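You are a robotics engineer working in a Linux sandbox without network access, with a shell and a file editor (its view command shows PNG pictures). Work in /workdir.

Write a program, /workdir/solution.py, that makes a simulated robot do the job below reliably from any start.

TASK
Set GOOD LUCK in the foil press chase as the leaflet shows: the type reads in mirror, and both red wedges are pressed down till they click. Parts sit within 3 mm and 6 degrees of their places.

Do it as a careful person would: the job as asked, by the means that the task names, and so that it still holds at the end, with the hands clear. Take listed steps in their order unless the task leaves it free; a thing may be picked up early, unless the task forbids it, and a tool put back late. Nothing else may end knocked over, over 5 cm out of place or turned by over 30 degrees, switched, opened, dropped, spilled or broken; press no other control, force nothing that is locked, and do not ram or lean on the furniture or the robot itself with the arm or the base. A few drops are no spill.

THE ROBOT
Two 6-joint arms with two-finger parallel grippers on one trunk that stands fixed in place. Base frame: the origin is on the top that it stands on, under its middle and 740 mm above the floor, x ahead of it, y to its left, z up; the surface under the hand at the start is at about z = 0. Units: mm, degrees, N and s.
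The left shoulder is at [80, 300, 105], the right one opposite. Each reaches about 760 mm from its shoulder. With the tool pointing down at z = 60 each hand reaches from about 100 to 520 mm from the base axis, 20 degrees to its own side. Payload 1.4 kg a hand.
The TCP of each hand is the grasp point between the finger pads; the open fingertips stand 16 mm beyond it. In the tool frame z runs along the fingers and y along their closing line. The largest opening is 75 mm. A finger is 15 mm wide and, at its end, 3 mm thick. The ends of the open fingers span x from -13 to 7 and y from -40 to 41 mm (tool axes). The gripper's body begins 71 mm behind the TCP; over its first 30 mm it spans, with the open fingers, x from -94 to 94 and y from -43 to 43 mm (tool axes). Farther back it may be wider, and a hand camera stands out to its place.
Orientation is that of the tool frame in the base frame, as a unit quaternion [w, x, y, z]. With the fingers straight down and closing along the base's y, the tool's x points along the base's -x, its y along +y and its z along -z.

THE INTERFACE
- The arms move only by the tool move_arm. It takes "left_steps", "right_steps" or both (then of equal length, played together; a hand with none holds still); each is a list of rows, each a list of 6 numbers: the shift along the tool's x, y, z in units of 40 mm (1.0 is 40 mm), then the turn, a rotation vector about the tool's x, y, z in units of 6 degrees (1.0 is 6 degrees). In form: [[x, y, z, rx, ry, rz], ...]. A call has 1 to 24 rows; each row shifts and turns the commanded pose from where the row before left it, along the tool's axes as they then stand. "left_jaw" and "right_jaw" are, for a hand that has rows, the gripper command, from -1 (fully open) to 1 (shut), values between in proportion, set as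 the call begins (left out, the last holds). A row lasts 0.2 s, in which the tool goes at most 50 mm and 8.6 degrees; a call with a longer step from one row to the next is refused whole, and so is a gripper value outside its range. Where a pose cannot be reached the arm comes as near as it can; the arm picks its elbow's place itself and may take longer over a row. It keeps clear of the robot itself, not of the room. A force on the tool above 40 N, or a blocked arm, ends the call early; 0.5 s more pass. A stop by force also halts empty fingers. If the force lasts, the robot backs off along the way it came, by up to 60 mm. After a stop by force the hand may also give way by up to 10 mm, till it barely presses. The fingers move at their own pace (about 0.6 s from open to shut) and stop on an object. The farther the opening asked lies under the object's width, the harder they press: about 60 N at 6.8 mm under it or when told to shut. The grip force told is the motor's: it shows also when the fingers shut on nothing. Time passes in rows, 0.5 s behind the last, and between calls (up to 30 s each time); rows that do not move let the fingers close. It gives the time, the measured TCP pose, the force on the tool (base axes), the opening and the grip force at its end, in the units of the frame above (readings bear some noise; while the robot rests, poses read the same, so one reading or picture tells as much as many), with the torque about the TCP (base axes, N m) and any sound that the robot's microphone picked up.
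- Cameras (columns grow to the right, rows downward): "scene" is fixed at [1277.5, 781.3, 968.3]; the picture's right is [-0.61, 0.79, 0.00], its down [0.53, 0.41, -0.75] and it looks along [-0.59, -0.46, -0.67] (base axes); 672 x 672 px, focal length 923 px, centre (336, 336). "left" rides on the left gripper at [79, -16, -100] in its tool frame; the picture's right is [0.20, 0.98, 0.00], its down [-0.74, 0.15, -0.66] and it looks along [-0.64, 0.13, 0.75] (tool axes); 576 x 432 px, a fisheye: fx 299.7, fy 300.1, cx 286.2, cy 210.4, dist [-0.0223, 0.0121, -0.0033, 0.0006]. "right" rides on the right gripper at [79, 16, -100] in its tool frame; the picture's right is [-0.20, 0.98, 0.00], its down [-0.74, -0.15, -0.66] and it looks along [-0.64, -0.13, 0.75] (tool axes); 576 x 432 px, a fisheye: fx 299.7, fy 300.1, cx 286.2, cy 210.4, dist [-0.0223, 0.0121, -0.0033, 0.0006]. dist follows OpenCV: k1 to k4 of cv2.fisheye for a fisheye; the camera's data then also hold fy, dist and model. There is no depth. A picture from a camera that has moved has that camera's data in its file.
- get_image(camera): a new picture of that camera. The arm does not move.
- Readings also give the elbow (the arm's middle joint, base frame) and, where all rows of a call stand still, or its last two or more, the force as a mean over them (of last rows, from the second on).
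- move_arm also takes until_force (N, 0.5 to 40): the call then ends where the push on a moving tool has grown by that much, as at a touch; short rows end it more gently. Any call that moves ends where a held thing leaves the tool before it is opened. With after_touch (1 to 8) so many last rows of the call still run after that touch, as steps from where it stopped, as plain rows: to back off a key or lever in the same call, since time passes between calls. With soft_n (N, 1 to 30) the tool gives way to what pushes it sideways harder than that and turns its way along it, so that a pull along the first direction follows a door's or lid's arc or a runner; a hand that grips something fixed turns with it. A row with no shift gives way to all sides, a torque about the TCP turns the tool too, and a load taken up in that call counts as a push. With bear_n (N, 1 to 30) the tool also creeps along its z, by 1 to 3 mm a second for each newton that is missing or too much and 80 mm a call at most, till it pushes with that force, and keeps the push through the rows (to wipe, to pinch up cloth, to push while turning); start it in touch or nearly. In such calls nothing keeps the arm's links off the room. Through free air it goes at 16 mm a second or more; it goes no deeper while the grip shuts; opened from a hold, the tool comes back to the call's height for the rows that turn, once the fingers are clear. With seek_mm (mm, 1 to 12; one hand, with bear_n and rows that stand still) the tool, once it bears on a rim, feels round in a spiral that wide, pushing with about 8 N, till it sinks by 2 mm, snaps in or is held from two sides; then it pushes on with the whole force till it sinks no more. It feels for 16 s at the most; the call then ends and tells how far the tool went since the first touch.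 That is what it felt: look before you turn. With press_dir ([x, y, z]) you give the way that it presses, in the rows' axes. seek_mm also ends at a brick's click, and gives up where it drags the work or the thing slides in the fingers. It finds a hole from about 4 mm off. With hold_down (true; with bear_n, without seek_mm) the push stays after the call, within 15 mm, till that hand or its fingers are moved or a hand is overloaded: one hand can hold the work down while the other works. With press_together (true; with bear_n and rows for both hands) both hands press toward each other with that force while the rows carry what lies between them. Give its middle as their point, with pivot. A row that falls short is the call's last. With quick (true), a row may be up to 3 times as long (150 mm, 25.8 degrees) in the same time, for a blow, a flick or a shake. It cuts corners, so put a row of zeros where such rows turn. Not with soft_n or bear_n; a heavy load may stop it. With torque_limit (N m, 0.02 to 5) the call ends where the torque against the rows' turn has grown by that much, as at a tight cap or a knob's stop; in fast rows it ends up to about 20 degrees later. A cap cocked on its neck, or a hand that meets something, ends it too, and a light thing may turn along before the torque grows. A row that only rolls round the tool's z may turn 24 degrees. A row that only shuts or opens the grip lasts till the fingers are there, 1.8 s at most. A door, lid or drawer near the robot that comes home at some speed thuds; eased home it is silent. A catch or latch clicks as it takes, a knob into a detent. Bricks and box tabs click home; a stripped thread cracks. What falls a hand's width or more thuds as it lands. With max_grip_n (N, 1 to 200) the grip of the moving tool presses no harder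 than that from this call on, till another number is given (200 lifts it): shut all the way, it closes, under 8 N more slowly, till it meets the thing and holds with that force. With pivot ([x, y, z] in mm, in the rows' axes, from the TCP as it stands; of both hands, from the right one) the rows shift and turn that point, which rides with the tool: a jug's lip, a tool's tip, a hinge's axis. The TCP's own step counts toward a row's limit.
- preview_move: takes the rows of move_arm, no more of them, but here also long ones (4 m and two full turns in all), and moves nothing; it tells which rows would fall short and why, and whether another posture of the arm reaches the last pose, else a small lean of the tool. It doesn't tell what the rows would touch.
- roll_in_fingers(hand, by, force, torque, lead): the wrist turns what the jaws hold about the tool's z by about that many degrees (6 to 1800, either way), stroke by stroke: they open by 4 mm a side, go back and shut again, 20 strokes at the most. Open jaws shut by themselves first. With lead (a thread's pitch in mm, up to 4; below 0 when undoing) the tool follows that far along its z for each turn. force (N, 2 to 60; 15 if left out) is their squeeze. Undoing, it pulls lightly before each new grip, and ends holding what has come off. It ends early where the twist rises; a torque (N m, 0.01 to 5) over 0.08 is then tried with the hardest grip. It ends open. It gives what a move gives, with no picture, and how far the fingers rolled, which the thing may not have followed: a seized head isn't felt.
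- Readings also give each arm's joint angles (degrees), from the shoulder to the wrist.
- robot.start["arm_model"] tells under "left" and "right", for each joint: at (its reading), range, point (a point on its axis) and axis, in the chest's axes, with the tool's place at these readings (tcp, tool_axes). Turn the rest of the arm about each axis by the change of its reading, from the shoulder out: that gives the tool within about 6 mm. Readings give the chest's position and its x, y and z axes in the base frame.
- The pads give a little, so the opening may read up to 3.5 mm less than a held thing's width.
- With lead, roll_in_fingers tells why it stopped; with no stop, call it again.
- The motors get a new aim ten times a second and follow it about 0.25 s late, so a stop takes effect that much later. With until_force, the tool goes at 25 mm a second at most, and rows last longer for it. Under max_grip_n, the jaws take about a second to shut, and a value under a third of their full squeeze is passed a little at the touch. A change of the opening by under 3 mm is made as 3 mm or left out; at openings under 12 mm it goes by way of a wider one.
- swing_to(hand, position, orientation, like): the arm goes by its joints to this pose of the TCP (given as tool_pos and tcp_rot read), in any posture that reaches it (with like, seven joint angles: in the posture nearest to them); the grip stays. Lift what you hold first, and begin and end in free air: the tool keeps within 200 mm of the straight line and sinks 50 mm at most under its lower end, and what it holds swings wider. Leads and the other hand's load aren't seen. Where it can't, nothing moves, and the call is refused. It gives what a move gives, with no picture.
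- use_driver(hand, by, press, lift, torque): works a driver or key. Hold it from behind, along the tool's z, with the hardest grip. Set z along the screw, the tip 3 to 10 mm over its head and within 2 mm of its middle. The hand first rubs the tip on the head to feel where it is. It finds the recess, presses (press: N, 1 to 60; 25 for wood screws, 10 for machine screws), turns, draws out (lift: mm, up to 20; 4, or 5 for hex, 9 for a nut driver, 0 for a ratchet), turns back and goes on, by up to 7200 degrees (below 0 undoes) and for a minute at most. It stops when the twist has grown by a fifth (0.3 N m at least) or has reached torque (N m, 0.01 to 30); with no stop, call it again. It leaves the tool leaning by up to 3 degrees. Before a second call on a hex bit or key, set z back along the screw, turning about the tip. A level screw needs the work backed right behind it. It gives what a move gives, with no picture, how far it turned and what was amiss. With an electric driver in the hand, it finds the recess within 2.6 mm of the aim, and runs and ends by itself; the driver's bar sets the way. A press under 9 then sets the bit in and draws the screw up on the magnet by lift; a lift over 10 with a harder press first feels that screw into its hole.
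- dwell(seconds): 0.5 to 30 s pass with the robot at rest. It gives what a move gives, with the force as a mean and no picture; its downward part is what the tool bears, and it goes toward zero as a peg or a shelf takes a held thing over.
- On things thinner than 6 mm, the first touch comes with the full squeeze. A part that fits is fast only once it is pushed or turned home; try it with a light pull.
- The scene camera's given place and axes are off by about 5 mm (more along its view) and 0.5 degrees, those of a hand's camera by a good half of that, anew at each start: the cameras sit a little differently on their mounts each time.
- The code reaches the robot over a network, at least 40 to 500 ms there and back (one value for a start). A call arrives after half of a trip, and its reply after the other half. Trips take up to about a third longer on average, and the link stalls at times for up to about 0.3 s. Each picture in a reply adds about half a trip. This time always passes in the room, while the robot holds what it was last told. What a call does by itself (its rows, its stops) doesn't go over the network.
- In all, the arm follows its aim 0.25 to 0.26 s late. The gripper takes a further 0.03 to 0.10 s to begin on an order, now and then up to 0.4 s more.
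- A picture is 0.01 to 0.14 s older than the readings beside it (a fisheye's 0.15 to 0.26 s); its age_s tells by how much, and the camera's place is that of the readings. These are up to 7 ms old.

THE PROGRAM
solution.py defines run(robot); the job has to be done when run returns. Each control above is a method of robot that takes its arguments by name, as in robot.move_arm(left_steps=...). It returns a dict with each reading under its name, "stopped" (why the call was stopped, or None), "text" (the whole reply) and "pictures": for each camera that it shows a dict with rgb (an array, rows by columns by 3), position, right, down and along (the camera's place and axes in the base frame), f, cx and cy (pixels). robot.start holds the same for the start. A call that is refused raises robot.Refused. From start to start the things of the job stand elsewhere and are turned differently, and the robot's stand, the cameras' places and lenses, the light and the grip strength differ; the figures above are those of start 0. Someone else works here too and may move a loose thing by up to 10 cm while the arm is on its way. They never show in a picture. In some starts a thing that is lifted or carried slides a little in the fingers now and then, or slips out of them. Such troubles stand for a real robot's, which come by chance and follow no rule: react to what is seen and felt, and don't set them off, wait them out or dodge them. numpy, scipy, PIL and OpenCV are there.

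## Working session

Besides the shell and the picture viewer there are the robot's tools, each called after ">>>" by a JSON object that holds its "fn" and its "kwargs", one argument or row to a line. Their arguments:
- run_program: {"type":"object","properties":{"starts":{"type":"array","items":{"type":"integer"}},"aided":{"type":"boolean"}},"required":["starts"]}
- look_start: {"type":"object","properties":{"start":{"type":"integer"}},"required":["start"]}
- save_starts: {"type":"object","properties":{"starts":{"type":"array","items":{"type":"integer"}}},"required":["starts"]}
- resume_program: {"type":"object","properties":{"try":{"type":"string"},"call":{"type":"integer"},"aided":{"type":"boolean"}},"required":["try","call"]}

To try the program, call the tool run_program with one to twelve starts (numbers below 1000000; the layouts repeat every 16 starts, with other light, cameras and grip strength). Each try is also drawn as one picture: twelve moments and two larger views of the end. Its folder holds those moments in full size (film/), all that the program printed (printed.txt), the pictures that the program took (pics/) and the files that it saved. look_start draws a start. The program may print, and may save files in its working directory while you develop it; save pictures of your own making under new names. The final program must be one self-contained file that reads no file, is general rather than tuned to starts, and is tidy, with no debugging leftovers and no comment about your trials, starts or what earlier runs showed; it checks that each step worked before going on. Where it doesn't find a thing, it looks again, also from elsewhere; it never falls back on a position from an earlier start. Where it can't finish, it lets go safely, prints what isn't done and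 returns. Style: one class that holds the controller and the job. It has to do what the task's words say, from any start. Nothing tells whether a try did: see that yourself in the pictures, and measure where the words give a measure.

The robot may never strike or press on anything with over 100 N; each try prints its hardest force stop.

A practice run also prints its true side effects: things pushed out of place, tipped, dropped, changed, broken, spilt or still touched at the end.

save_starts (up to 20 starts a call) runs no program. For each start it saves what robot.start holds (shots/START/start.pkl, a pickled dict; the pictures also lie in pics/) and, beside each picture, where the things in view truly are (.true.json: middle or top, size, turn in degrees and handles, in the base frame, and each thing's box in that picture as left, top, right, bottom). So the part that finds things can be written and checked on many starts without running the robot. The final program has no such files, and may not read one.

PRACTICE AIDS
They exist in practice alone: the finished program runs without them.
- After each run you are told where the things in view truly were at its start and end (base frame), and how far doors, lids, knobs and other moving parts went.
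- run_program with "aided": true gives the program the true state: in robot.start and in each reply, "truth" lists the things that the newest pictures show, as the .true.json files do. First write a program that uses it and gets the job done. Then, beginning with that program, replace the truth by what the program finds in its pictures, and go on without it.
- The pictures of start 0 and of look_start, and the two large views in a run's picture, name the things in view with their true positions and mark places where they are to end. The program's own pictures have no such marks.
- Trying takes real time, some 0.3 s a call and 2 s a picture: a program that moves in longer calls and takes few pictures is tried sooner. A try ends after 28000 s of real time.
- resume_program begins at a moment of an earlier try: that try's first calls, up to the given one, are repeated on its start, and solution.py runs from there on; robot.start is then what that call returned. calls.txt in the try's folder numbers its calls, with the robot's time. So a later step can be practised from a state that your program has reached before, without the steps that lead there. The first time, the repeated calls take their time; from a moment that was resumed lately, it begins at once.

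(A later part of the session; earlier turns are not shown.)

```bash
cd /workdir && cat src/a_geom.py src/b_arm.py src/c_shapes.py
```

```text
"""Sets GOOD LUCK in the foil press chase.

Lengths are in mm and angles in degrees; a pose is a 4 x 4 matrix. The chase's frame lies on the
table under its middle, x towards the spacers' end and y away from the label. A part's frame lies
in the middle of its foot, with the axes that it has when it sits in the chase.
"""
import re
from functools import cache
from itertools import product
from types import SimpleNamespace as Record

import cv2
import numpy as np
from scipy.sparse import csr_matrix
from scipy.sparse.csgraph import dijkstra
from scipy.spatial import ConvexHull
from scipy.spatial.transform import Rotation

# ---------------------------------------------------------------- poses

X, Y, Z = np.eye(3)


def shift(x=0.0, y=0.0, z=0.0):
    pose = np.eye(4)
    pose[:3, 3] = x, y, z
    return pose


def twist(vector):
    """The pose of a shift (first three numbers) and a rotation vector (last three)."""
    pose = shift(*vector[:3])
    pose[:3, :3] = cv2.Rodrigues(np.radians(np.asarray(vector[3:], float)))[0]
    return pose


def untwist(pose):
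    return np.r_[pose[:3, 3], Rotation.from_matrix(pose[:3, :3]).as_rotvec(degrees=True)]


def turn(axis, angle):
    return twist(np.r_[0, 0, 0, axis * angle])


def euler(axes, angles):
    """The poses of one or many sets of Euler angles."""
    poses = np.tile(np.eye(4), angles.shape[:-1] + (1, 1))
    poses[..., :3, :3] = Rotation.from_euler(axes, angles, degrees=True).as_matrix()
    return poses


def invert(pose):
    back = np.eye(4)
    back[:3, :3] = pose[:3, :3].T
    back[:3, 3] = -pose[:3, :3].T @ pose[:3, 3]
    return back


def carry(pose, points):
    return np.asarray(points, float) @ pose[:3, :3].T + pose[:3, 3]


def about(point, pose):
    """The motion `pose`, made about `point` instead of the origin."""
    return shift(*point) @ pose @ shift(*-np.asarray(point, float))


def unit(vectors):
    return vectors / (np.linalg.norm(vectors, axis=-1, keepdims=True) + 1e-12)


def heading(vector):
    return np.degrees(np.arctan2(vector[1], vector[0]))


def gap(first, second):
    """Distance and angle between two poses."""
    step = untwist(invert(first) @ second)
    return np.linalg.norm(step[:3]), np.linalg.norm(step[3:])


def slopes(function, at, step=1e-3):
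    """Value and Jacobian of a function."""
    value = function(at)
    return value, np.stack([(function(at + step * way) - value) / step for way in np.eye(len(at))], -1)

# ---------------------------------------------------------------- arms

SIDE = {"left": 1, "right": -1}
OTHER = {"left": "right", "right": "left"}
ROOT = {hand: np.array([60.0, 300 * side, 0]) for hand, side in SIDE.items()}
LOWEST = np.array([-148, -88, 2, -88, 2, -118])
HIGHEST = np.array([173, 118, 175, 88, 178, 118])
UPPER_ARM, FOREARM, WRIST, HAND = 264.0, (245.0, 0, 60.0), 74.0, (44.0, 0, 166.25)
DOWN = np.diag([-1.0, 1, -1, 1])
TIP = 15.3                               # the fingertips' distance beyond the TCP
WIDEST = 75.0
MOUNT = {"left": twist([78.8, -16.45, -99.95, -34.3, -27.97, 74.73]),
         "right": twist([78.8, 16.45, -99.95, -29.5, -36.3, 96.82])}


def arm_frames(hand, joints):
    """The frames of the upper arm, the forearm, the wrist and the tool."""
    side = SIDE[hand]
    upper = shift(*ROOT[hand]) @ turn(Z, -side * joints[0]) @ shift(20, 0, 105) @ turn(Y, joints[1])
    fore = upper @ shift(z=UPPER_ARM) @ turn(Y, joints[2] - 90)
    wrist = fore @ shift(*FOREARM) @ turn(Y, joints[3] - 90)
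    tool = wrist @ shift(z=-WRIST) @ turn(X, side * (joints[4] - 90)) @ turn(Z, side * joints[5]) @ DOWN
    return upper, fore, wrist, tool @ shift(*HAND)


def solve(hand, poses):
    """The joint angles for one pose or many, whatever their limits; too far off, the elbow overstretches."""
    side, axes = SIDE[hand], poses[..., :3, :3] * [-1, 1, -1]
    x, y, z = np.moveaxis(poses[..., :3, 3] - poses[..., :3, :3] @ HAND - ROOT[hand] - 105 * Z, -1, 0)
    swing = np.arctan2(y, x)
    cos, sin = np.cos(swing)[..., None], np.sin(swing)[..., None]
    outward, sideways = cos * axes[..., 0, :] + sin * axes[..., 1, :], cos * axes[..., 1, :] - sin * axes[..., 0, :]
    pitch = np.arctan2(outward[..., 2], axes[..., 2, 2])
    out, up = np.hypot(x, y) - 20 + WRIST * np.sin(pitch), z + WRIST * np.cos(pitch)
    fore = np.linalg.norm(FOREARM)
    stretch = (out ** 2 + up ** 2 - UPPER_ARM ** 2 - fore ** 2) / (2 * UPPER_ARM * fore)
    bend = np.arccos(stretch.clip(-1, 1)) - 4.5 * (stretch - 1).clip(0)
    shoulder = np.arctan2(out, up) - np.arctan2(fore * np.sin(bend), UPPER_ARM + fore * np.cos(bend))
    elbow = bend + np.arctan2(FOREARM[2], FOREARM[0])
    return np.degrees(np.stack([-side * swing, shoulder, elbow, pitch - shoulder - elbow + np.pi,
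                                np.pi / 2 - side * np.arcsin(sideways[..., 2].clip(-1, 1)),
                                side * np.arctan2(sideways[..., 0], sideways[..., 1])], -1))


def leeway(joints):
    """How far the joints are from their limits, the stretched elbow among them."""
    room = np.minimum(joints - LOWEST, HIGHEST - joints).min(-1)
    return np.minimum(room, (joints[..., 2] - 14) / 2)


def is_cramped(hand, joints):
    """Whether the hand is near its own shoulder, the trunk or the other arm."""
    x, y, _ = arm_frames(hand, joints)[3][:3, 3]
    return joints[2] > 120 or np.hypot(x, y) < 240 or SIDE[hand] * y < -130


def rows_between(poses):
    """The robot's rows that lead from each pose to the next."""
    return [(untwist(invert(a) @ b) / [40, 40, 40, 6, 6, 6]).tolist() for a, b in zip(poses, poses[1:])]


# What the readings leave out, and its likely size: the joints' offsets, their play, the base's
# shift and tilt, and the give of four joints under the arm's weight.
ERROR_MEANS = np.r_[[0] * 18, 0.2, 0.1, 1.6, -0.7]
ERROR_SIZES = np.r_[1, 1, 1, 2.5, 2.5, 3, [0.12] * 6, 20, 20, 20, 0.8, 0.8, 0.3, 0.4, 0.4, 0.7, 0.5]
PLAY, BASE, GIVE = slice(6, 12), slice(12, 18), slice(18, 22)


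def joint_errors(joints, errors):
    slants = np.stack([joints[..., 1], joints[..., 1:3].sum(-1), joints[..., 1:4].sum(-1), joints[..., 4] - 90], -1)
    give = np.zeros(joints.shape)
    give[..., 1:5] = errors[GIVE] * np.sin(np.radians(slants))
    return errors[:6] + errors[PLAY] + give


def base_error(hand, errors):
    return about(ROOT[hand], twist(errors[BASE]))


def true_frames(hand, joints, errors):
    return base_error(hand, errors) @ np.array(arm_frames(hand, joints + joint_errors(joints, errors)))


def joints_to_read(hand, poses, errors):
    """What the joints have to read for the tool to be truly at the poses."""
    joints = solve(hand, invert(base_error(hand, errors)) @ poses)
    return joints - joint_errors(joints - errors[:6], errors)


# Balls (x, y, z, radius) that cover the upper arm, the forearm, the wrist and the gripper's body.
LINK_BALLS = ([(0, 0, z, 44) for z in (80, 160, 220)],
              [(0, 0, 0, 50), (20, 0, 45, 50)] + [(x, 0, 60, 42) for x in (75, 120, 165, 205)],
              [(0, 0, 0, 48), (40, 0, -35, 42), (0, 0, -74, 46), (55, 0, -74, 45)],
              [(x, y, -71, 16) for x in (-90, -68, -46, -24, -3) for y in (-32, 0, 32)]
              + [(-44, 0, -100, 38), (-44, 0, -130, 38)])
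# A finger's rim: tool x and z, and how far its inner and outer faces lie behind the pad.
FINGER_RIM = np.array([(6, -45, 2, 22), (6, -26, 1.5, 14), (6, -11.6, 1.1, 7.6), (6, -3, 0.7, 6.2), (6, 6, 0.4, 4.6),
                       (6, TIP, 0, 2.9), (-0.8, TIP, 0, 2.9), (-7.5, TIP, 0, 2.9), (-12, 9.5, 0.2, 3.9),
                       (-16.5, 3.5, 0.5, 5), (-22, -3, 0.7, 6.2), (-31, -11.6, 1.1, 7.6), (-41, -21, 1.5, 12),
                       (-51, -28, 1.7, 15), (-62, -35, 2, 18), (-81, -44, 2, 22), (-95, -50, 2, 22)])


def hand_balls(hand, opening):
    """Balls that cover the gripper with its fingers and its camera, in the tool's frame."""
    side = SIDE[hand]
    camera = [(30, -6 * side, -88, 14), (58, -11 * side, -98, 14), (88, -28 * side, -108, 15), (88, -8 * side, -108, 15)]
    fingers = [(x, way * (opening / 2 + y), z, 0) for x, z, *faces in FINGER_RIM for y in faces for way in (1, -1)]
    return np.array(LINK_BALLS[3] + camera + fingers, float)


def carry_balls(pose, balls):
    balls = np.asarray(balls, float)
    return np.c_[carry(pose, balls[:, :3]), balls[:, 3]]


def arm_balls(frames, tool_balls):
    return np.concatenate([carry_balls(*link) for link in zip(frames, LINK_BALLS[:3] + (tool_balls,))])


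def aimed(hand, swing, reach, height, roll=0, lean=0, outward=0):
    """A tool pose by its bearing and distance from the arm's foot; the bearing counts towards the middle."""
    return (shift(*ROOT[hand]) @ turn(Z, -SIDE[hand] * swing) @ shift(reach, 0, height) @ turn(Y, -outward)
            @ turn(Z, roll) @ turn(Y, lean) @ DOWN)


def above(poses, height):
    """The poses lifted; a tool that leans far also draws back a little."""
    lifted, back = poses.copy(), -poses[..., :3, 2] * [1, 1, 0]
    lifted[..., :3, 3] += height * (Z + back * (4 * np.linalg.norm(back, axis=-1, keepdims=True) - 1.5).clip(0, 0.9))
    return lifted


def clearance(balls, room):
    """How far balls stay outside the margins of the solids and the other arm in a room."""
    depths = (room.planes[..., :3] @ balls[:, :3].T + room.planes[..., 3:]).max(1) - balls[:, 3]
    apart = np.linalg.norm(balls[:, None, :3] - room.balls[:, :3], axis=-1) - balls[:, 3:] - room.balls[:, 3]
    return min(depths.min(), apart.min())



# ---------------------------------------------------------------- shapes

# Colour channels; an edge is brighter in its channel on its left.
LIGHT = np.array([1, 1, 1]) / 3
WARM = np.array([0.7, 0, -0.7])
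RED = np.array([0.7, -0.7, 0])
NONE = np.zeros(3)
ANY = np.full(3, 9.0)                    # stands for a step of any colour
GOLD = np.array([1, 0, -0.6])

RIM, FLOOR = 16.0, 6.0                   # heights of the chase's top and of its pocket's floor
OUTER, POCKET, NOTCH = (82.5, 54.0), (58.3, 35.0), (64.7, 9.2)       # half sizes
ROW = 22.0                               # a row's distance from the chase's middle
DEPTH = 25.0                             # of every part, across its row
BODY, FACE = 21.8, 23.0                  # heights of a type block's shoulder and of its letter
STROKE = 3.6


def arc(x, y, half_width, half_height, start, end):
    angles = np.radians(np.linspace(start, end, int(abs(end - start) / 15) + 1))
    return list(np.c_[x + half_width * np.cos(angles), y + half_height * np.sin(angles)])


# Each type block's width, and the middle lines of its mirrored letter.
TYPE = {
    "G": (21.7, [arc(0, 0, 7.35, 6.95, 132, -180), [(-9, -0.6), (-0.7, -0.6)]]),
    "O": (22.6, [arc(0, 0, 7.55, 7, 0, 360)]),
    "D": (20.6, [[(8.8, 7)] + arc(0.4, 0, 7, 7, 90, 270) + [(8.8, -7)], [(7, 8.8), (7, -8.8)]]),
    "L": (19.5, [[(6.1, 8.8), (6.1, -8.8)], [(7.9, -7), (-7.7, -7)]]),
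    "U": (22.6, [[(-7.8, 8.8)] + arc(0, -0.85, 7.8, 6.15, 180, 360) + [(7.8, 8.8)]]),
    "C": (21.4, [arc(-0.9, 0, 7.25, 6.95, 136, -136)]),
    "K": (23.8, [[(8.5, 8.8), (8.5, -8.8)], [(8.5, -3), (-7.3, 8.7)], [(2.1, 0.9), (-7.3, -8.7)]]),
    "E": (19.7, [[(6.5, 8.8), (6.5, -8.8)], [(8.3, 7), (-8.1, 7)], [(8.3, 0), (-6.5, 0)], [(8.3, -7), (-8.1, -7)]]),
    "T": (21.7, [[(-8.75, 7), (8.75, 7)], [(0, 8.8), (0, -8.8)]]),
}


def edge(start, end, left, right, outline=NONE, crease=NONE, spacing=2.5, margin=1.2, most=99):
    """Samples of an edge. Each row: point, direction, the normals of the faces to its left and
    right, and the channel in which it shows with one of them in sight and with both."""
    start, end = np.array(start, float), np.array(end, float)
    length = np.linalg.norm(end - start)
    count = int(np.clip(round((length - 2 * margin) / spacing), 1, most))
    way = (end - start) / length
    spots = margin + (np.arange(count) + 0.5) / count * (length - 2 * margin)
    return [(start + spot * way, way, left, right, outline, crease) for spot in spots]


def ring(corners):
    return zip(corners, list(corners[1:]) + [corners[0]])


def rectangle(left, right, near, far, z):
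    return [(left, near, z), (right, near, z), (right, far, z), (left, far, z)]


def decal(corners, channel):
    return [row for start, end in ring(corners) for row in edge(start, end, Z, Z, crease=channel)]


def solid(corners):
    """A convex body: its corners, and the planes that bound it."""
    corners = np.array(corners, float)
    return Record(corners=corners, planes=np.unique(ConvexHull(corners).equations.round(6), axis=0))


def box(left, right, near, far, bottom, top):
    return solid(rectangle(left, right, near, far, bottom) + rectangle(left, right, near, far, top))


def part_shape(kind, profile, depth, outline, crease=NONE, extra=(), spacing=2.5):
    """A prism along y, from its anticlockwise profile in x and z."""
    near = np.array([(x, -depth / 2, z) for x, z in profile], float)
    far = near + depth * Y
    sides = [np.cross(Y, unit(end - start)) for start, end in ring(near)]
    rows = list(extra)
    for i, side in enumerate(sides):
        j = (i + 1) % len(sides)
        for line in ((near[i], near[j], -Y, side), (far[j], far[i], Y, side), (near[i], far[i], side, sides[i - 1])):
            rows += edge(*line, outline, crease, spacing, most=16)
    size = np.ptp(np.r_[near, far], axis=0)
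    return Record(edges=np.array(rows, float), solids=[solid(np.r_[near, far])], size=size,
                  middle=size[2] / 2 * Z, kind=kind)


def upright(width, height):
    return [(-width / 2, 0), (width / 2, 0), (width / 2, height), (-width / 2, height)]


def stroke_distance(points, strokes):
    """How far points lie from the middle lines of a letter; the lines end square."""
    nearest = np.full(len(points), np.inf)
    for stroke in strokes:
        for start, end in zip(np.array(stroke[:-1]), np.array(stroke[1:])):
            way, length = unit(end - start), np.linalg.norm(end - start)
            along = (points - start) @ way
            across = np.abs((points - start) @ [-way[1], way[0]])
            nearest = np.minimum(nearest, np.where(np.abs(along - length / 2) < length / 2 + 0.3, across, np.inf))
    return nearest


def letter_edges(strokes):
    rows = []
    for stroke in strokes:
        line = [np.r_[point, FACE] for point in stroke]
        for run in (line, line[::-1]):
            for start, end in zip(run, run[1:]):
                out = np.cross(unit(end - start), Z) * STROKE / 2
                rows += edge(start + out, end + out, Z, Z, crease=LIGHT, spacing=2, margin=0)
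            rows += edge(end + out, end - out, Z, Z, crease=LIGHT)
    rows = np.array(rows, float)
    beside = rows[:, 0] + 0.8 * np.cross(rows[:, 1], Z)
    return rows[stroke_distance(beside[:, :2], strokes) > STROKE / 2 + 0.4]


def chase_shape():
    (ox, oy), (px, py), (nx, ny) = OUTER, POCKET, NOTCH
    half = [(px, -py), (px, -ny), (nx, -ny), (nx, ny), (px, ny), (px, py)]
    pocket = [(x, y, RIM) for x, y in half + [(-x, -y) for x, y in half]][::-1]
    rows = decal(rectangle(-35, 35, -50, -38.8, RIM + 0.2), LIGHT)
    for y in (ROW, -ROW):
        rows += decal([(-73.9, y - 6.1, RIM + 0.2), (-62.8, y, RIM + 0.2), (-73.9, y + 6.1, RIM + 0.2)], RED)
    for corners, outline in ((rectangle(-ox, ox, -oy, oy, RIM), RED), (pocket, LIGHT)):
        for start, end in ring(np.array(corners)):
            rows += edge(start, end, Z, np.cross(unit(end - start), Z), outline, LIGHT, spacing=3)
    solids = [box(-ox, ox, -oy, oy, 0, FLOOR)]
    for side in (1, -1):
        solids += [box(-ox, ox, side * py, side * oy, 0, RIM), box(side * nx, side * ox, -oy, oy, 0, RIM),
                   box(side * px, side * ox, ny, oy, 0, RIM), box(side * px, side * ox, -ny, -oy, 0, RIM),
                   box(side * ox, side * 106, -12, 12, 0, 7)]
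    pairs = [((x, y * (oy - 9), RIM), (x, y * (oy + 16), 8), 8 * RED) for x in range(-72, 73, 24) for y in (1, -1)]
    pairs += [((x * (ox - 10), y, RIM), (x * (ox + 16), y, 8), 8 * RED) for y in (-44, -26, 26, 44) for x in (1, -1)]
    pairs += [((x, -44.5, RIM), (x, 44.5, RIM), 2.5 * LIGHT) for x in range(-27, 28, 9)]
    return Record(edges=np.array(rows, float), solids=solids, middle=RIM * Z, kind="chase", pairs=np.array(pairs),
                  grain=(9, 10))


def leaflet_shape():
    """The stand with the leaflet; its frame lies in the middle of the front edge, y to the back."""
    face = turn(X, 60)
    sheet = carry(face, rectangle(-210, 210, 0, 301.5, 0))
    panels = [carry(face, np.c_[corners, np.zeros(4)]) for corners in (
        [(72, 29), (180, 29), (180, 100), (72, 100)], [(-85.5, 48), (20.5, 28.5), (35, 93.5), (-71, 112)],
        [(-191, 187), (-121, 175), (-111.5, 218), (-181, 230)])]
    rows = [row for corners, channel in [(sheet, LIGHT)] + [(panel, -LIGHT) for panel in panels]
            for start, end in ring(corners)
            for row in edge(start, end, face[:3, 2], face[:3, 2], crease=channel, spacing=12, margin=6)]
    pairs = [(carry(face, (x, 18, 0)), (x, -22, 0), 8 * RED) for x in range(-190, 191, 38)]
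    for panel in panels:
        middle = panel.mean(0)
        for out in [(start + end) / 2 - middle for start, end in ring(panel)]:
            pairs += [(middle + out + 14 * unit(out), middle + out - 12 * unit(out), 2.5 * LIGHT)]
    return Record(edges=np.array(rows, float), solids=[solid(np.r_[sheet, rectangle(-210, 210, 0, 195, 0)[2:]])],
                  middle=sheet.mean(0) / 2, kind="leaflet", pairs=np.array(pairs), grain=(12, 5))


# A finger's outline in its own camera: tool x, distance from the pad, tool z.
FINGER = np.array([(6.1, 21.46, -45), (6.07, 7.54, -11.62), (6.02, 2.81, 15.26), (6.02, -0.1, 15.26),
                   (-7.55, -0.1, 15.26), (-49.9, 2.02, -35)])


def fingers_shape(opening):
    rows, solids = [], []
    for side in (1, -1):
        place = lambda points: (np.array(points, float) + [0, opening / 2, 0]) * [1, side, 1]
        line = place(FINGER)[::side]
        for start, end in zip(line, line[1:]):
            rows += edge(start, end, X, X, crease=-LIGHT, margin=min(3, np.linalg.norm(end - start) / 8))
        solids.append(solid(place(list(FINGER[1:5]) + [(6, 1.2, -11.6), (-31, 1.2, -11.6), (-31, 7.5, -11.6),
                                                       (-7.5, 2.8, TIP)])))
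        solids.append(solid(place([FINGER[1], (6, 1.2, -11.6), (-31, 1.2, -11.6), (-31, 7.5, -11.6)]
                                  + [(x, y, z) for x, z in ((7, -46), (7, -60), (-70, -46), (-70, -60))
                                     for y in (2, 23)])))
    solids.append(box(-105, 9, -48, 48, -110, -54))
    return Record(edges=np.array(rows, float), solids=solids, middle=TIP * Z, kind="fingers")


CHASE, LEAFLET = chase_shape(), leaflet_shape()
POLE = [box(-46, 46, -46, 46, 0, 95), box(-160, 28, -28, 28, 0, 600)]
PLATES = [box(24, 96, 199 * side, 401 * side, 0, 4) for side in SIDE.values()]
TURRETS = [box(18, 110, 256 * side, 344 * side, 0, 140) for side in SIDE.values()]
SHAPES = {name: part_shape("type", upright(width, BODY), DEPTH + 0.3, WARM, extra=letter_edges(strokes))
          for name, (width, strokes) in TYPE.items()}
SHAPES["block"] = part_shape("type", upright(22, BODY), DEPTH, WARM)
SHAPES["spacer"] = part_shape("spacer", upright(12, 19), DEPTH, ANY, ANY, spacing=2)
SHAPES["spacer"].edges[:, 0] = (SHAPES["spacer"].edges[:, 0] - 9.5 * Z) * [0.98, 0.99, 0.935] + 9.5 * Z    # bevelled
SHAPES["bar"] = part_shape("bar", upright(129, 10), 18, RED - LIGHT, spacing=1.5)
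SHAPES["wedge"] = part_shape("wedge", [(-4.4, 0), (4.4, 0), (7, 7), (7, 21), (-7, 21), (-7, 7)], DEPTH, RED, ANY)


def letter_pattern(strokes):
    across, down = np.meshgrid(np.arange(-13, 14) * GRAIN, np.arange(-14, 15) * GRAIN)
    ink = (STROKE / 2 - stroke_distance(np.c_[across.ravel(), down.ravel()], strokes)) / GRAIN + 0.5
    return cv2.GaussianBlur(np.float32(ink.clip(0, 1).reshape(across.shape)), (0, 0), 0.7)


GRAIN = 0.8                              # mm to a pixel of the letters' patterns
PATTERNS = {name: letter_pattern(strokes) for name, (_, strokes) in TYPE.items()}
# The ways in which a part can lie; the first is upright.
FACES = [np.eye(4), turn(Y, 90), turn(Y, -90), turn(X, 90), turn(X, -90), turn(X, 180)]


def lying(shape, face, place):
    """The pose of a thing that lies on the bench on this face, at this x, y and heading."""
    if shape.kind in ("chase", "leaflet"):
        return shift(*place[:2]) @ turn(Z, place[2])
    height = np.abs(FACES[face][2, :3]) @ shape.size / 2
    return shift(*place[:2], height) @ turn(Z, place[2]) @ FACES[face] @ shift(*-shape.middle)


def place_of(shape, pose):
    """The face, and the x, y and heading, that come nearest to a pose."""
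    face = int(np.argmax([pose[2, :3] @ turned[2, :3] for turned in FACES]))
    spot = pose[:3, 3] if shape.kind in ("chase", "leaflet") else carry(pose, shape.middle)
    return face, np.r_[spot[:2], heading((pose @ FACES[face].T)[:, 0])]


PAD = TIP - 4                            # where the pads bear, along the tool's z
PAD_POINTS = np.array([(x, 0, z) for x in np.linspace(-7, 5.5, 6) for z in TIP - np.linspace(0.5, 9.5, 6)])
LIFT = 38.0                              # the height from which the hand comes down on a part
GAPE, RELEASE = 14.0, 7.0                # how much wider than a part the fingers open, on the bench and in the chase
DRAG = 70.0                              # how far a part is drawn over the bench in one stroke
PRESS = 110                              # how far below a wedge the soft arm may be aimed to press it
TWO_WAY = ("O", "bar", "spacer", "wedge")        # parts that may sit either way round


@cache
def list_grasps(name):
    """The ways to hold a part, the best first: the tool's poses in its frame, its width between the
    pads, a cost, and whether the hold serves on each of its faces and for seating it."""
    shape = SHAPES[name]
    holds = []
    for across, axes in enumerate([np.eye(4), turn(Z, 90), turn(X, 90)][:1 if name == "bar" else 3]):
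        length, width, height = np.abs(shape.size @ axes[:3, :3])
        alongs = (0, 20, 40, 58) if name == "bar" else (0, 5) if across else (0, 3, 5, 7.5)
        ups = (1.3, 3) if name == "bar" else (0, height / 2 - 6, 6 - height / 2, height / 2 - 3)[:4 - (across > 0)]
        for along, up, flip, lean in product({way * a for a in alongs for way in (1, -1)}, ups, (0, 180),
                                             range(-180, 180, 5)):
            pose = shift(along, 0, up) @ turn(Z, flip) @ turn(Y, lean) @ DOWN @ shift(z=-PAD)
            x, _, z = carry(pose, PAD_POINTS).T
            bite = np.mean((np.abs(x) < length / 2) & (np.abs(z) < height / 2))
            if bite > 0.4:
                holds.append((3 * (1 - bite) + 5 * abs(along) / length + across, shift(*shape.middle) @ axes @ pose,
                              width, not across and abs(lean) <= 25 and abs(along) < 30))
    costs, poses, widths, seating = map(np.array, zip(*sorted(holds, key=lambda hold: hold[0])))
    balls, on_face = hand_balls("left", 40), []
    for face in range(len(FACES)):
        tools = lying(shape, face, (0, 0, 0)) @ poses
        lowest = (tools[:, 2, :3] @ balls[:, :3].T + tools[:, 2, 3:] - balls[:, 3]).min(1)
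        on_face.append((lowest > 1.55) & (np.abs(tools[:, 2, 1]) < 0.1))
    # In the row, the fingers must not stand out over the neighbour.
    rim = np.array([(x, 0, TIP - back) for back in np.arange(0, 25, 0.5) for x in (7, -9 - 0.8 * back)])
    x, _, z = np.moveaxis(rim @ poses[:, :3, :3].transpose(0, 2, 1) + poses[:, None, :3, 3], -1, 0)
    allowed = shape.size[0] / 2 + {"type": 0, "wedge": 4}.get(shape.kind, np.inf)
    seating = [seating & (np.where(z < FACE + 0.5, way * x, 0).max(1) < allowed) for way in (1, -1)]
    return Record(poses=poses, widths=widths, costs=costs, on_face=np.array(on_face), seating=seating)


def make_nips(shape, face, draws):
    """Holds with the very fingertips, canted and askew, from rows of seven numbers between -1 and 1.

    Such a hold can draw a part along; its fault tells by how much it misses the part or meets the bench."""
    size = np.abs(FACES[face][:3, :3]) @ shape.size
    across = np.where(size[:2].max() > 30, size[1] > 30, draws[:, 0] > 0).astype(int)
    length, width = size[across], size[1 - across]
    skews, cant, lean = (draws[:, 4:] * [35, 35, 55]).T
    poses = euler("ZXY", np.c_[180 * (draws[:, 1] > 0), cant, lean]) @ DOWN @ shift(z=-PAD)
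    poses[:, 0, 3] += draws[:, 2] * (length / 2 + 3)
    poses[:, 2, 3] += (draws[:, 3] + 1) * size[2] / 2
    pads = (PAD_POINTS @ poses[:, :3, :3].transpose(0, 2, 1) + poses[:, None, :3, 3]
            + np.multiply.outer((0.5, -0.5), width[:, None] * poses[:, :3, 1])[:, :, None])
    inside = np.minimum(length[:, None] / 2 - np.abs(pads[..., 0]), size[2] - pads[..., 2])
    bite = np.sort(inside)[..., -4].min(0)
    balls = hand_balls("left", size[:2].min() + GAPE)
    lowest = (poses[:, 2, :3] @ balls[:, :3].T + poses[:, 2, 3:] - balls[:, 3]).min(1)
    return Record(poses=invert(lying(shape, face, (0, 0, 0))) @ euler("Z", 90 * across[:, None]) @ poses,
                  widths=width, skews=skews, faults=(2 - bite).clip(0) + (1.5 - lowest).clip(0),
                  costs=(skews / 25) ** 2 + (cant / 15) ** 2 + (lean / 40) ** 2 - bite.clip(0, 6) / 2)


def skewed(tools, angles):
    """Tool poses turned about the upright through their pads."""
    turned = euler("Z", np.asarray(angles)[..., None]) @ tools
    turned[..., :3, 3] = (tools @ [0, 0, PAD, 1])[..., :3] - PAD * turned[..., :3, 2]
    return turned


def cheapest_chain(costs, goals, fits):
    """The cheapest way from row 0 to a goal row, by turns along a row and a column: (row, column) pairs that fit."""
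    rows, columns = np.nonzero(np.isfinite(costs))
    graph = csr_matrix((costs[rows, columns], (rows, len(costs) + columns)), (sum(costs.shape),) * 2)
    for _ in range(400):
        before = dijkstra(graph, False, list(goals), True, limit=1000, min_only=True)[1]
        chain = [0]
        while before[chain[-1]] >= 0:
            chain.append(before[chain[-1]])
        links = [(min(pair), max(pair) - len(costs)) for pair in zip(chain, chain[1:])]
        faults = [link for link in links if not fits(*link)]
        if not faults:
            return links
        for row, column in faults:
            graph[row, len(costs) + column] = 2000
    return []


PARKED = (-12, 225, 150)
BENCH = np.array([(x, y, 12) for x in range(30, 860, 25) for y in range(-575, 576, 25)
                  if np.hypot(x - 60, abs(y) - 300) < 780], float)
ROLLS = (-90, -45, 0, 45, 90)
STANDS = [*product(range(-30, 91, 15), (220, 300, 380, 460), (90, 130), ROLLS, (-20, 0, 25)),
          *product(range(-30, 61, 15), (540, 610), (140,), ROLLS, (0,), (30, 45))]


def seats():
    """The parts in the leaflet's order, each with its place in the chase."""
    places = [("bar", shift(z=FLOOR))] + [("spacer", shift(POCKET[0] - 6, y, FLOOR)) for y in (ROW, -ROW)]
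    for word, y in (("GOOD", ROW), ("LUCK", -ROW)):
        end = POCKET[0] - 12
        for name in word:
            places.append((name, shift(end - TYPE[name][0] / 2, y, FLOOR)))
            end -= TYPE[name][0]
    return places + [("wedge", shift(7.3 - POCKET[0], y, FLOOR)) for y in (ROW, -ROW)]
```

```bash
cd /workdir && cat src/d_vision.py src/d_vision2.py
```

```text
# ---------------------------------------------------------------- pictures


def make_view(picture):
    """A picture with its lens, and the camera's pose as it was read."""
    pose = shift(*picture["position"])
    pose[:3, :3] = Rotation.from_matrix(np.c_[picture["right"], picture["down"], picture["along"]]).as_matrix()
    view = Record(image=picture["rgb"].astype(np.float32), pose=pose, bend=picture.get("dist"), blockers=[],
                  focal=np.array([picture["f"], picture.get("fy", picture["f"])]),
                  centre=np.array([picture["cx"], picture["cy"]]) - 0.5)
    view.clear = np.zeros(view.image.shape[:2], np.uint8)
    view.clear[2:-2, 2:-2] = 1
    if view.bend is not None:
        rows, columns = np.indices(view.clear.shape)
        view.clear[np.hypot(columns - view.centre[0], rows - view.centre[1]) > 1.02 * view.focal[0]] = 0
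    return view


def project(view, points):
    """The pixels of points that are given in the camera's frame."""
    if view.bend is None:
        return points[..., :2] / np.maximum(points[..., 2:], 1) * view.focal + view.centre
    radius = np.hypot(points[..., 0], points[..., 1]) + 1e-9
    angle = np.arctan2(radius, points[..., 2])
    bent = angle * np.polyval(np.r_[view.bend[::-1], 1], np.minimum(angle, 1.5) ** 2)
    return points[..., :2] * (bent / radius)[..., None] * view.focal + view.centre


def sight_lines(view, pixels):
    """The directions, in the camera's frame, in which pixels look."""
    flat = (np.asarray(pixels, float) - view.centre) / view.focal
    if view.bend is None:
        return unit(np.concatenate([flat, np.ones_like(flat[..., :1])], -1))
    bent = angle = np.linalg.norm(flat, axis=-1, keepdims=True)
    for _ in range(4):
        angle = bent / np.polyval(np.r_[view.bend[::-1], 1], angle ** 2)
    return np.concatenate([unit(flat) * np.sin(angle), np.cos(angle)], -1)


def pixels_of(view, pose, points):
    return project(view, carry(invert(view.pose) @ pose, points))


def ground_point(view, pixel, height):
    way = view.pose[:3, :3] @ sight_lines(view, pixel)
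    return view.pose[:3, 3] + way * (height - view.pose[2, 3]) / min(way[2], -1e-3)


def sample(image, pixels, mode=cv2.INTER_CUBIC):
    grid = pixels.reshape(len(pixels), -1, 2).astype(np.float32)
    return cv2.remap(image, grid, None, mode).reshape(pixels.shape[:-1] + image.shape[2:])


def silhouette(view, pose, solids, grow=0):
    """The mask of the pixels that solids cover."""
    mask = np.zeros(view.clear.shape, np.uint8)
    shares = np.linspace(0, 1, 7)[:, None, None, None]
    for body in solids:
        points = (shares * body.corners[:, None] + (1 - shares) * body.corners).reshape(-1, 3)
        points = carry(invert(view.pose) @ pose, points)
        pixels = project(view, points[points[:, 2] > 1]).clip(-3000, 3000)
        if len(pixels) > 2:
            cv2.fillConvexPoly(mask, cv2.convexHull(pixels.round().astype(np.int32)), 1)
    return cv2.dilate(mask, np.ones((2 * grow + 1,) * 2, np.uint8))


def is_hidden(eye, points, solids, margin):
    """Whether the lines from the eye to the points pass through solids grown by the margin."""
    hidden = np.zeros(len(points), bool)
    for body in solids:
        room = margin - body.planes[:, 3] - body.planes[:, :3] @ eye
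        rate = (points - eye) @ body.planes[:, :3].T + 1e-9
        enter = np.where(rate < 0, room / rate, 0).max(1)
        hidden |= np.maximum(enter, 0) < np.minimum(np.where(rate > 0, room / rate, 1).min(1), 1)
    return hidden


def is_shaded(view, pose, shape):
    """Whether a part is close under the camera's own gripper."""
    x, y, z = carry(invert(view.blockers[-1][0]) @ pose, shape.middle)
    return np.bool(view.bend is not None and -90 < x < 25 and abs(y) < 45 and z < 90)


def visible_edges(view, shape, pose, others=()):
    """The edge samples that the view shows: points, pixels, normals in the picture, channels."""
    points, ways, left, right, outline, crease = shape.edges.transpose(1, 0, 2)
    eye = carry(invert(pose), view.pose[:3, 3])
    sight = unit(eye - points)
    on_left, on_right = (left * sight).sum(1), (right * sight).sum(1)
    both = np.minimum(on_left, on_right) > 0.1
    single = on_left * on_right < 0
    channels = crease * both[:, None] + outline * (single * np.sign(on_left))[:, None]
    if shape.kind == "spacer":           # its top is bright unless it mirrors the gripper; its sides barely show
        top = 1.0 * (left @ pose[2, :3] > 0.7) - (right @ pose[2, :3] > 0.7)
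        channels = np.where(((top != 0) & (both | ~is_shaded(view, pose, shape)))[:, None], top[:, None] * LIGHT,
                            channels * is_shaded(view, pose, shape))
    shown = channels.any(1)
    if shape.kind == "chase":
        shown &= ~is_hidden(eye, points, shape.solids, -0.05)
    for other_pose, solids in list(others) + ([] if shape.kind == "fingers" else view.blockers):
        back = invert(other_pose)
        shown &= ~is_hidden(carry(back, view.pose[:3, 3]), carry(back @ pose, points), solids, 0.7)
    pixels = pixels_of(view, pose, points)
    shown &= sample(view.clear, pixels[None], cv2.INTER_NEAREST)[0] > 0
    along = unit(pixels_of(view, pose, points + 0.3 * ways) - pixels)[shown]
    return Record(points=points[shown], pixels=pixels[shown], normals=along[:, ::-1] * [1, -1],
                  channels=channels[shown], either=np.abs(channels[shown, 0]) == ANY[0],
                  share=shown.sum() / max(1, channels.any(1).sum()))


def contrast(edges, across):
    """How well colour steps (edge, ..., colour) across the edges agree with their channels."""
    step = np.einsum("e...c,ec->e...", across, edges.channels.astype(np.float32))
    step[edges.either] = np.sqrt(np.square(across[edges.either]).mean(-1))
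    return step


def search(view, shape, poses, radius, others=(), stride=1):
    """Slides each pose's edges over the picture. Returns (score, pose) pairs, the best first."""
    if not hasattr(view, "slope"):
        smooth = cv2.GaussianBlur(view.image, (0, 0), 1.0)
        view.slope = [cv2.Sobel(smooth, -1, *order) / 4 * view.clear[..., None] for order in ((1, 0), (0, 1))]
    steps = np.arange(-(radius // stride), radius // stride + 1) * stride
    offsets = np.stack(np.meshgrid(steps, steps), -1).reshape(-1, 2)
    found = []
    for pose in poses:
        edges = visible_edges(view, shape, pose, others)
        if len(edges.points) < 8:
            continue
        spots = edges.pixels[:, None] + offsets
        by_x, by_y = (sample(slope, spots, cv2.INTER_LINEAR) for slope in view.slope)
        x, y = edges.normals.T[..., None, None].astype(np.float32)
        step, skew = contrast(edges, by_x * x + by_y * y), contrast(edges, by_x * y - by_y * x) ** 2
        scores = ((step * np.abs(step) - skew * edges.either[:, None]) / (step ** 2 + skew + 25)).sum(0) / (len(step) + 10)
        middle = carry(pose, shape.middle)
        pixel = pixels_of(view, pose, shape.middle) + offsets[scores.argmax()]
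        if shape.kind == "fingers" or middle[2] > 14 and shape.kind != "chase" or view.pose[2, 3] < 80:
            eye = view.pose[:3, 3]
            moved = eye + view.pose[:3, :3] @ sight_lines(view, pixel) * np.linalg.norm(middle - eye)
        else:
            moved = ground_point(view, pixel, middle[2])
        found.append((scores.max(), shift(*moved - middle) @ pose))
    return sorted(found, key=lambda hit: -hit[0])


def find_edges(view, edges, reach):
    """Looks across each edge sample for its step. Returns the offsets and whether there is one."""
    steps = np.arange(-reach - 1, reach + 1.01, 0.5)
    along = edges.normals[:, ::-1] * [-1, 1]
    spots = (edges.pixels[:, None, None] + edges.normals[:, None, None] * steps[:, None, None]
             + along[:, None, None] * np.array([-1.5, -0.5, 0.5, 1.5])[:, None])
    profile = sample(view.image, spots).mean(2)
    rise = contrast(edges, profile[:, 2:] - profile[:, :-2])
    before, here, after = rise[:, :-2], rise[:, 1:-1], rise[:, 2:]
    worth = here * np.exp(-(steps[2:-2] / reach) ** 2) * (here >= np.maximum(before, after))
    best = np.arange(len(rise)), worth.argmax(1)
    fine = (before - after)[best] / (2 * (before - 2 * here + after)[best] - 1e-9)
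    offsets = steps[2:-2][best[1]] + 0.5 * fine.clip(-1, 1)
    inside = sample(view.clear, (edges.pixels + edges.normals * offsets[:, None])[None], cv2.INTER_NEAREST)[0] > 0
    return offsets, (worth.max(1) > 3) & inside


def refine(view, shape, pose, spread, prior=None, axes=np.eye(4), others=(), reaches=(4, 3, 2, 2)):
    """Fits a pose to the picture's edges. It may leave the prior by about `spread`: three shifts
    along the given axes and three turns round them, through the shape's middle."""
    prior = pose if prior is None else prior
    pivot = shift(*carry(prior, shape.middle) - axes[:3, 3]) @ axes
    back = invert(pivot) @ prior
    state = untwist(invert(pivot) @ pose @ invert(back))
    firmness = np.diag(1 / np.square(spread))
    for reach in reaches:
        edges = visible_edges(view, shape, pose, others)
        if len(edges.points) < 8:
            return None
        offsets, seen = find_edges(view, edges, reach)

        def misses(at):
            return ((pixels_of(view, pivot @ twist(at) @ back, edges.points) - edges.pixels)
                    * edges.normals).sum(1) - offsets

        for _ in range(3):
            miss, jacobian = slopes(misses, state)
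            weights = seen / (1 + (miss / (reach / 5)) ** 2) / 0.7 ** 2
            normal = jacobian.T @ (jacobian * weights[:, None]) + firmness
            state = state - np.linalg.solve(normal, jacobian.T @ (weights * miss) + firmness @ state)
        pose = pivot @ twist(state) @ back
    agree = seen & (np.abs(misses(state)) < 0.7)
    return Record(pose=pose, change=state, covariance=np.linalg.inv(normal), quality=agree.mean(),
                  count=agree.sum(), share=edges.share)

def cover_balls(view, balls):
    """Takes what the balls hide out of the view."""
    points = carry(invert(view.pose), balls[:, :3])
    for point, radius in zip(points, balls[:, 3]):
        if point[2] > 0 and np.linalg.norm(point) > radius:
            size = np.linalg.norm(project(view, point + radius * unit(np.cross(point, X))) - project(view, point))
            cv2.circle(view.clear, project(view, point).clip(-3000, 3000).astype(int), int(1.1 * size) + 2, 0, -1)


def tints(view):
    return np.log(cv2.GaussianBlur(view.image, (0, 0), 0.8) + 12)


def find_fixture(view, shape):
    """Looks all over the bench for the chase or the leaflet. Returns the best fit, if it is good."""
    step, yaw_step = shape.grain
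    places = np.stack(np.meshgrid(np.arange(120, 760, step), np.arange(-480, 480, step), 0), -1).reshape(-1, 3)
    image, guesses = np.dstack([tints(view), view.clear]).astype(np.float32), []
    for yaw in range(0, 360, yaw_step):
        points = places[:, None] + carry(turn(Z, yaw), shape.pairs[:, :2].reshape(-1, 3))
        colours = sample(image, pixels_of(view, np.eye(4), points), cv2.INTER_NEAREST)
        first, second = colours[:, ::2], colours[:, 1::2]
        agree = ((first - second)[..., :3] * shape.pairs[:, 2]).sum(-1).clip(-1, 1)
        shown = first[..., 3] * second[..., 3]
        scores = (agree * shown).mean(1) / np.sqrt(shown.mean(1) + 0.05)
        guesses.append((scores.max(), shift(*places[scores.argmax()]) @ turn(Z, yaw)))
    poses = [pose @ turn(Z, share * yaw_step) for _, pose in sorted(guesses, key=lambda guess: -guess[0])[:8]
             for share in (-0.6, -0.4, -0.2, 0, 0.2, 0.4, 0.6)]
    fits = [refine(view, shape, pose, (20, 20, 12, 1, 1, 5), reaches=(6, 4, 3, 2))
            for _, pose in search(view, shape, poses, 20, stride=2)[:4]]
    best = max(filter(None, fits), key=lambda fit: fit.count, default=None)
    return best if best and best.quality > 0.62 and best.count > 45 else None


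def in_range(view, points):
    """Whether parts at these points would be near enough, and seen steeply enough, to be told."""
    return np.linalg.norm(points - view.pose[:3, 3], axis=-1) < min(380, 2.3 * (view.pose[2, 3] - 12))


def find_spots(view, covers):
    """Patches on the bench with the colour of a part, as (kind, point) pairs."""
    step = 2.5
    ground = np.stack(np.meshgrid(*(view.pose[:2, 3:] + np.arange(-380, 380, step)), 12), -1)[:, :, 0]
    pixels = pixels_of(view, np.eye(4), ground)
    clear = view.clear.copy()
    for pose, solids in view.blockers + covers:
        clear &= 1 - silhouette(view, pose, solids, 3)
    shown = (sample(clear, pixels, cv2.INTER_NEAREST) > 0) & (np.linalg.norm(ground - view.pose[:3, 3], axis=-1) < 460)
    if shown.sum() < 500:
        return []
    tint = sample(tints(view), pixels, cv2.INTER_LINEAR) @ np.c_[RED / 0.7, WARM / 0.7, LIGHT]
    bench = np.median(tint[shown & (tint[..., 0] <= np.percentile(tint[shown, 0], 60))], axis=0)
    tint = np.where(shown[..., None], tint - bench, 0)
    around = (cv2.medianBlur((128 + 100 * tint).clip(0, 255).astype(np.uint8), 35) - 128.0) / 100
    red, warm, light = np.moveaxis(tint - around, -1, 0)
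    wedge = red > 0.65
    brass = (warm > 0.5) & (cv2.dilate(wedge.astype(np.uint8), np.ones((5, 5))) == 0)
    grey = (red > 0.06) & (cv2.dilate((wedge | brass).astype(np.uint8), np.ones((7, 7))) == 0)
    spots = []
    for kind, mask, size, fill in (("wedge", wedge, 9, 0.3), ("type", brass, 11, 0.4),
                                   ("spacer", grey & (light > 0.2), 9, 0.2), ("bar", grey & (light < -0.3), 41, 0.09)):
        share = cv2.GaussianBlur(cv2.blur(np.float32(mask & shown), (size, size)), (0, 0), size / 6)
        peaks = (share == cv2.dilate(share, np.ones((size + 2, size + 2)))) & (share > fill)
        for point in ground[peaks & (around[..., 0] < 0.12) & in_range(view, ground)]:
            if all(np.linalg.norm(point - other) > step * size for name, other in spots if name == kind):
                spots.append((kind, point))
    return spots


def match_letters(view, pose, slack):
    """Compares the face of a block at about this pose with every letter: (score, name, pose), the best first."""
    half = np.array(PATTERNS["O"].shape[::-1]) // 2 + round(slack / GRAIN)
    points = np.stack(np.meshgrid(*[np.arange(-n, n + 1) * GRAIN for n in half], FACE), -1)[:, :, 0]
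    patch = sample(view.image, pixels_of(view, pose, points), cv2.INTER_LINEAR) @ np.float32(GOLD)
    found = []
    for name, pattern in PATTERNS.items():
        _, score, _, spot = cv2.minMaxLoc(cv2.matchTemplate(patch, pattern, cv2.TM_CCOEFF_NORMED))
        found.append((score, name, pose @ shift(*(np.array(spot) - round(slack / GRAIN)) * GRAIN)))
    return sorted(found, key=lambda hit: -hit[0])


def pixel_size(view, point):
    return np.linalg.norm(point - view.pose[:3, 3]) / view.focal[0]


def best_fit(view, shape, poses, slack, spread, others, prior=None, tries=3, axes=np.eye(4), least=0.45):
    """Searches within `slack` mm of the poses, and fits the most promising ones. None if none fits."""
    radius = int(np.clip(slack / pixel_size(view, carry(poses[0], shape.middle)), 2, 70))
    fits = []
    for _, pose in search(view, shape, poses, radius, others, stride=1 + (radius > 14))[:tries]:
        fit = refine(view, shape, pose, spread, prior, axes, others,
                     reaches=(7, 5, 3, 2, 2) if radius > 30 else (3, 2, 2))
        if fit:
            fit.score = max([score for score, _ in search(view, shape, [fit.pose], 0, others)], default=0)
            fits.append(fit)
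    fit = max(fits, key=lambda fit: fit.score + fit.quality, default=None)
    return fit if fit and fit.quality > 0.5 and fit.score > least else None


def reads_as(view, name, pose):
    """Whether the block at this pose bears this letter, this way up."""
    turned = [match_letters(view, pose @ turn(Z, angle), 1.6) for angle in ((0,) if name == "O" else (0, 90, 180, 270))]
    score, best, _ = turned[0][0]
    return best == name and score > 0.6 and score >= max(hits[0][0] for hits in turned)


def recognise(view, kind, point, spread, others):
    """Finds out what lies at a spot. Returns its name and its fit, or None."""
    if kind != "type":
        shape = SHAPES[kind]
        ways = {"bar": [(0, 180, 3)], "spacer": [(0, 180, 12), (1, 180, 12), (3, 180, 12)],
                "wedge": [(0, 180, 12), (1, 360, 12), (3, 360, 12), (5, 180, 12)]}[kind]
        poses = [lying(shape, face, np.r_[point[:2], yaw]) for face, span, step in ways for yaw in range(0, span, step)]
        fit = best_fit(view, shape, poses, 28 if kind == "bar" else 12, spread, others, tries=6)
        return fit and (kind, fit)
    hits = sorted((match_letters(view, shift(*point[:2]) @ turn(Z, yaw), 9)[0] for yaw in range(0, 360, 10)),
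                  key=lambda hit: -hit[0])
    for name in dict.fromkeys(name for score, name, _ in hits[:6] if score > 0.5):
        pose = next(pose for _, other, pose in hits if other == name)
        poses = [pose @ turn(Z, yaw) for yaw in (range(0, 180, 6) if name == "O" else range(-12, 13, 6))]
        fit = best_fit(view, SHAPES[name], poses, 2.5, spread, others, tries=6 if name == "O" else 2)
        if fit and reads_as(view, name, fit.pose):
            return name, fit
    return None
```

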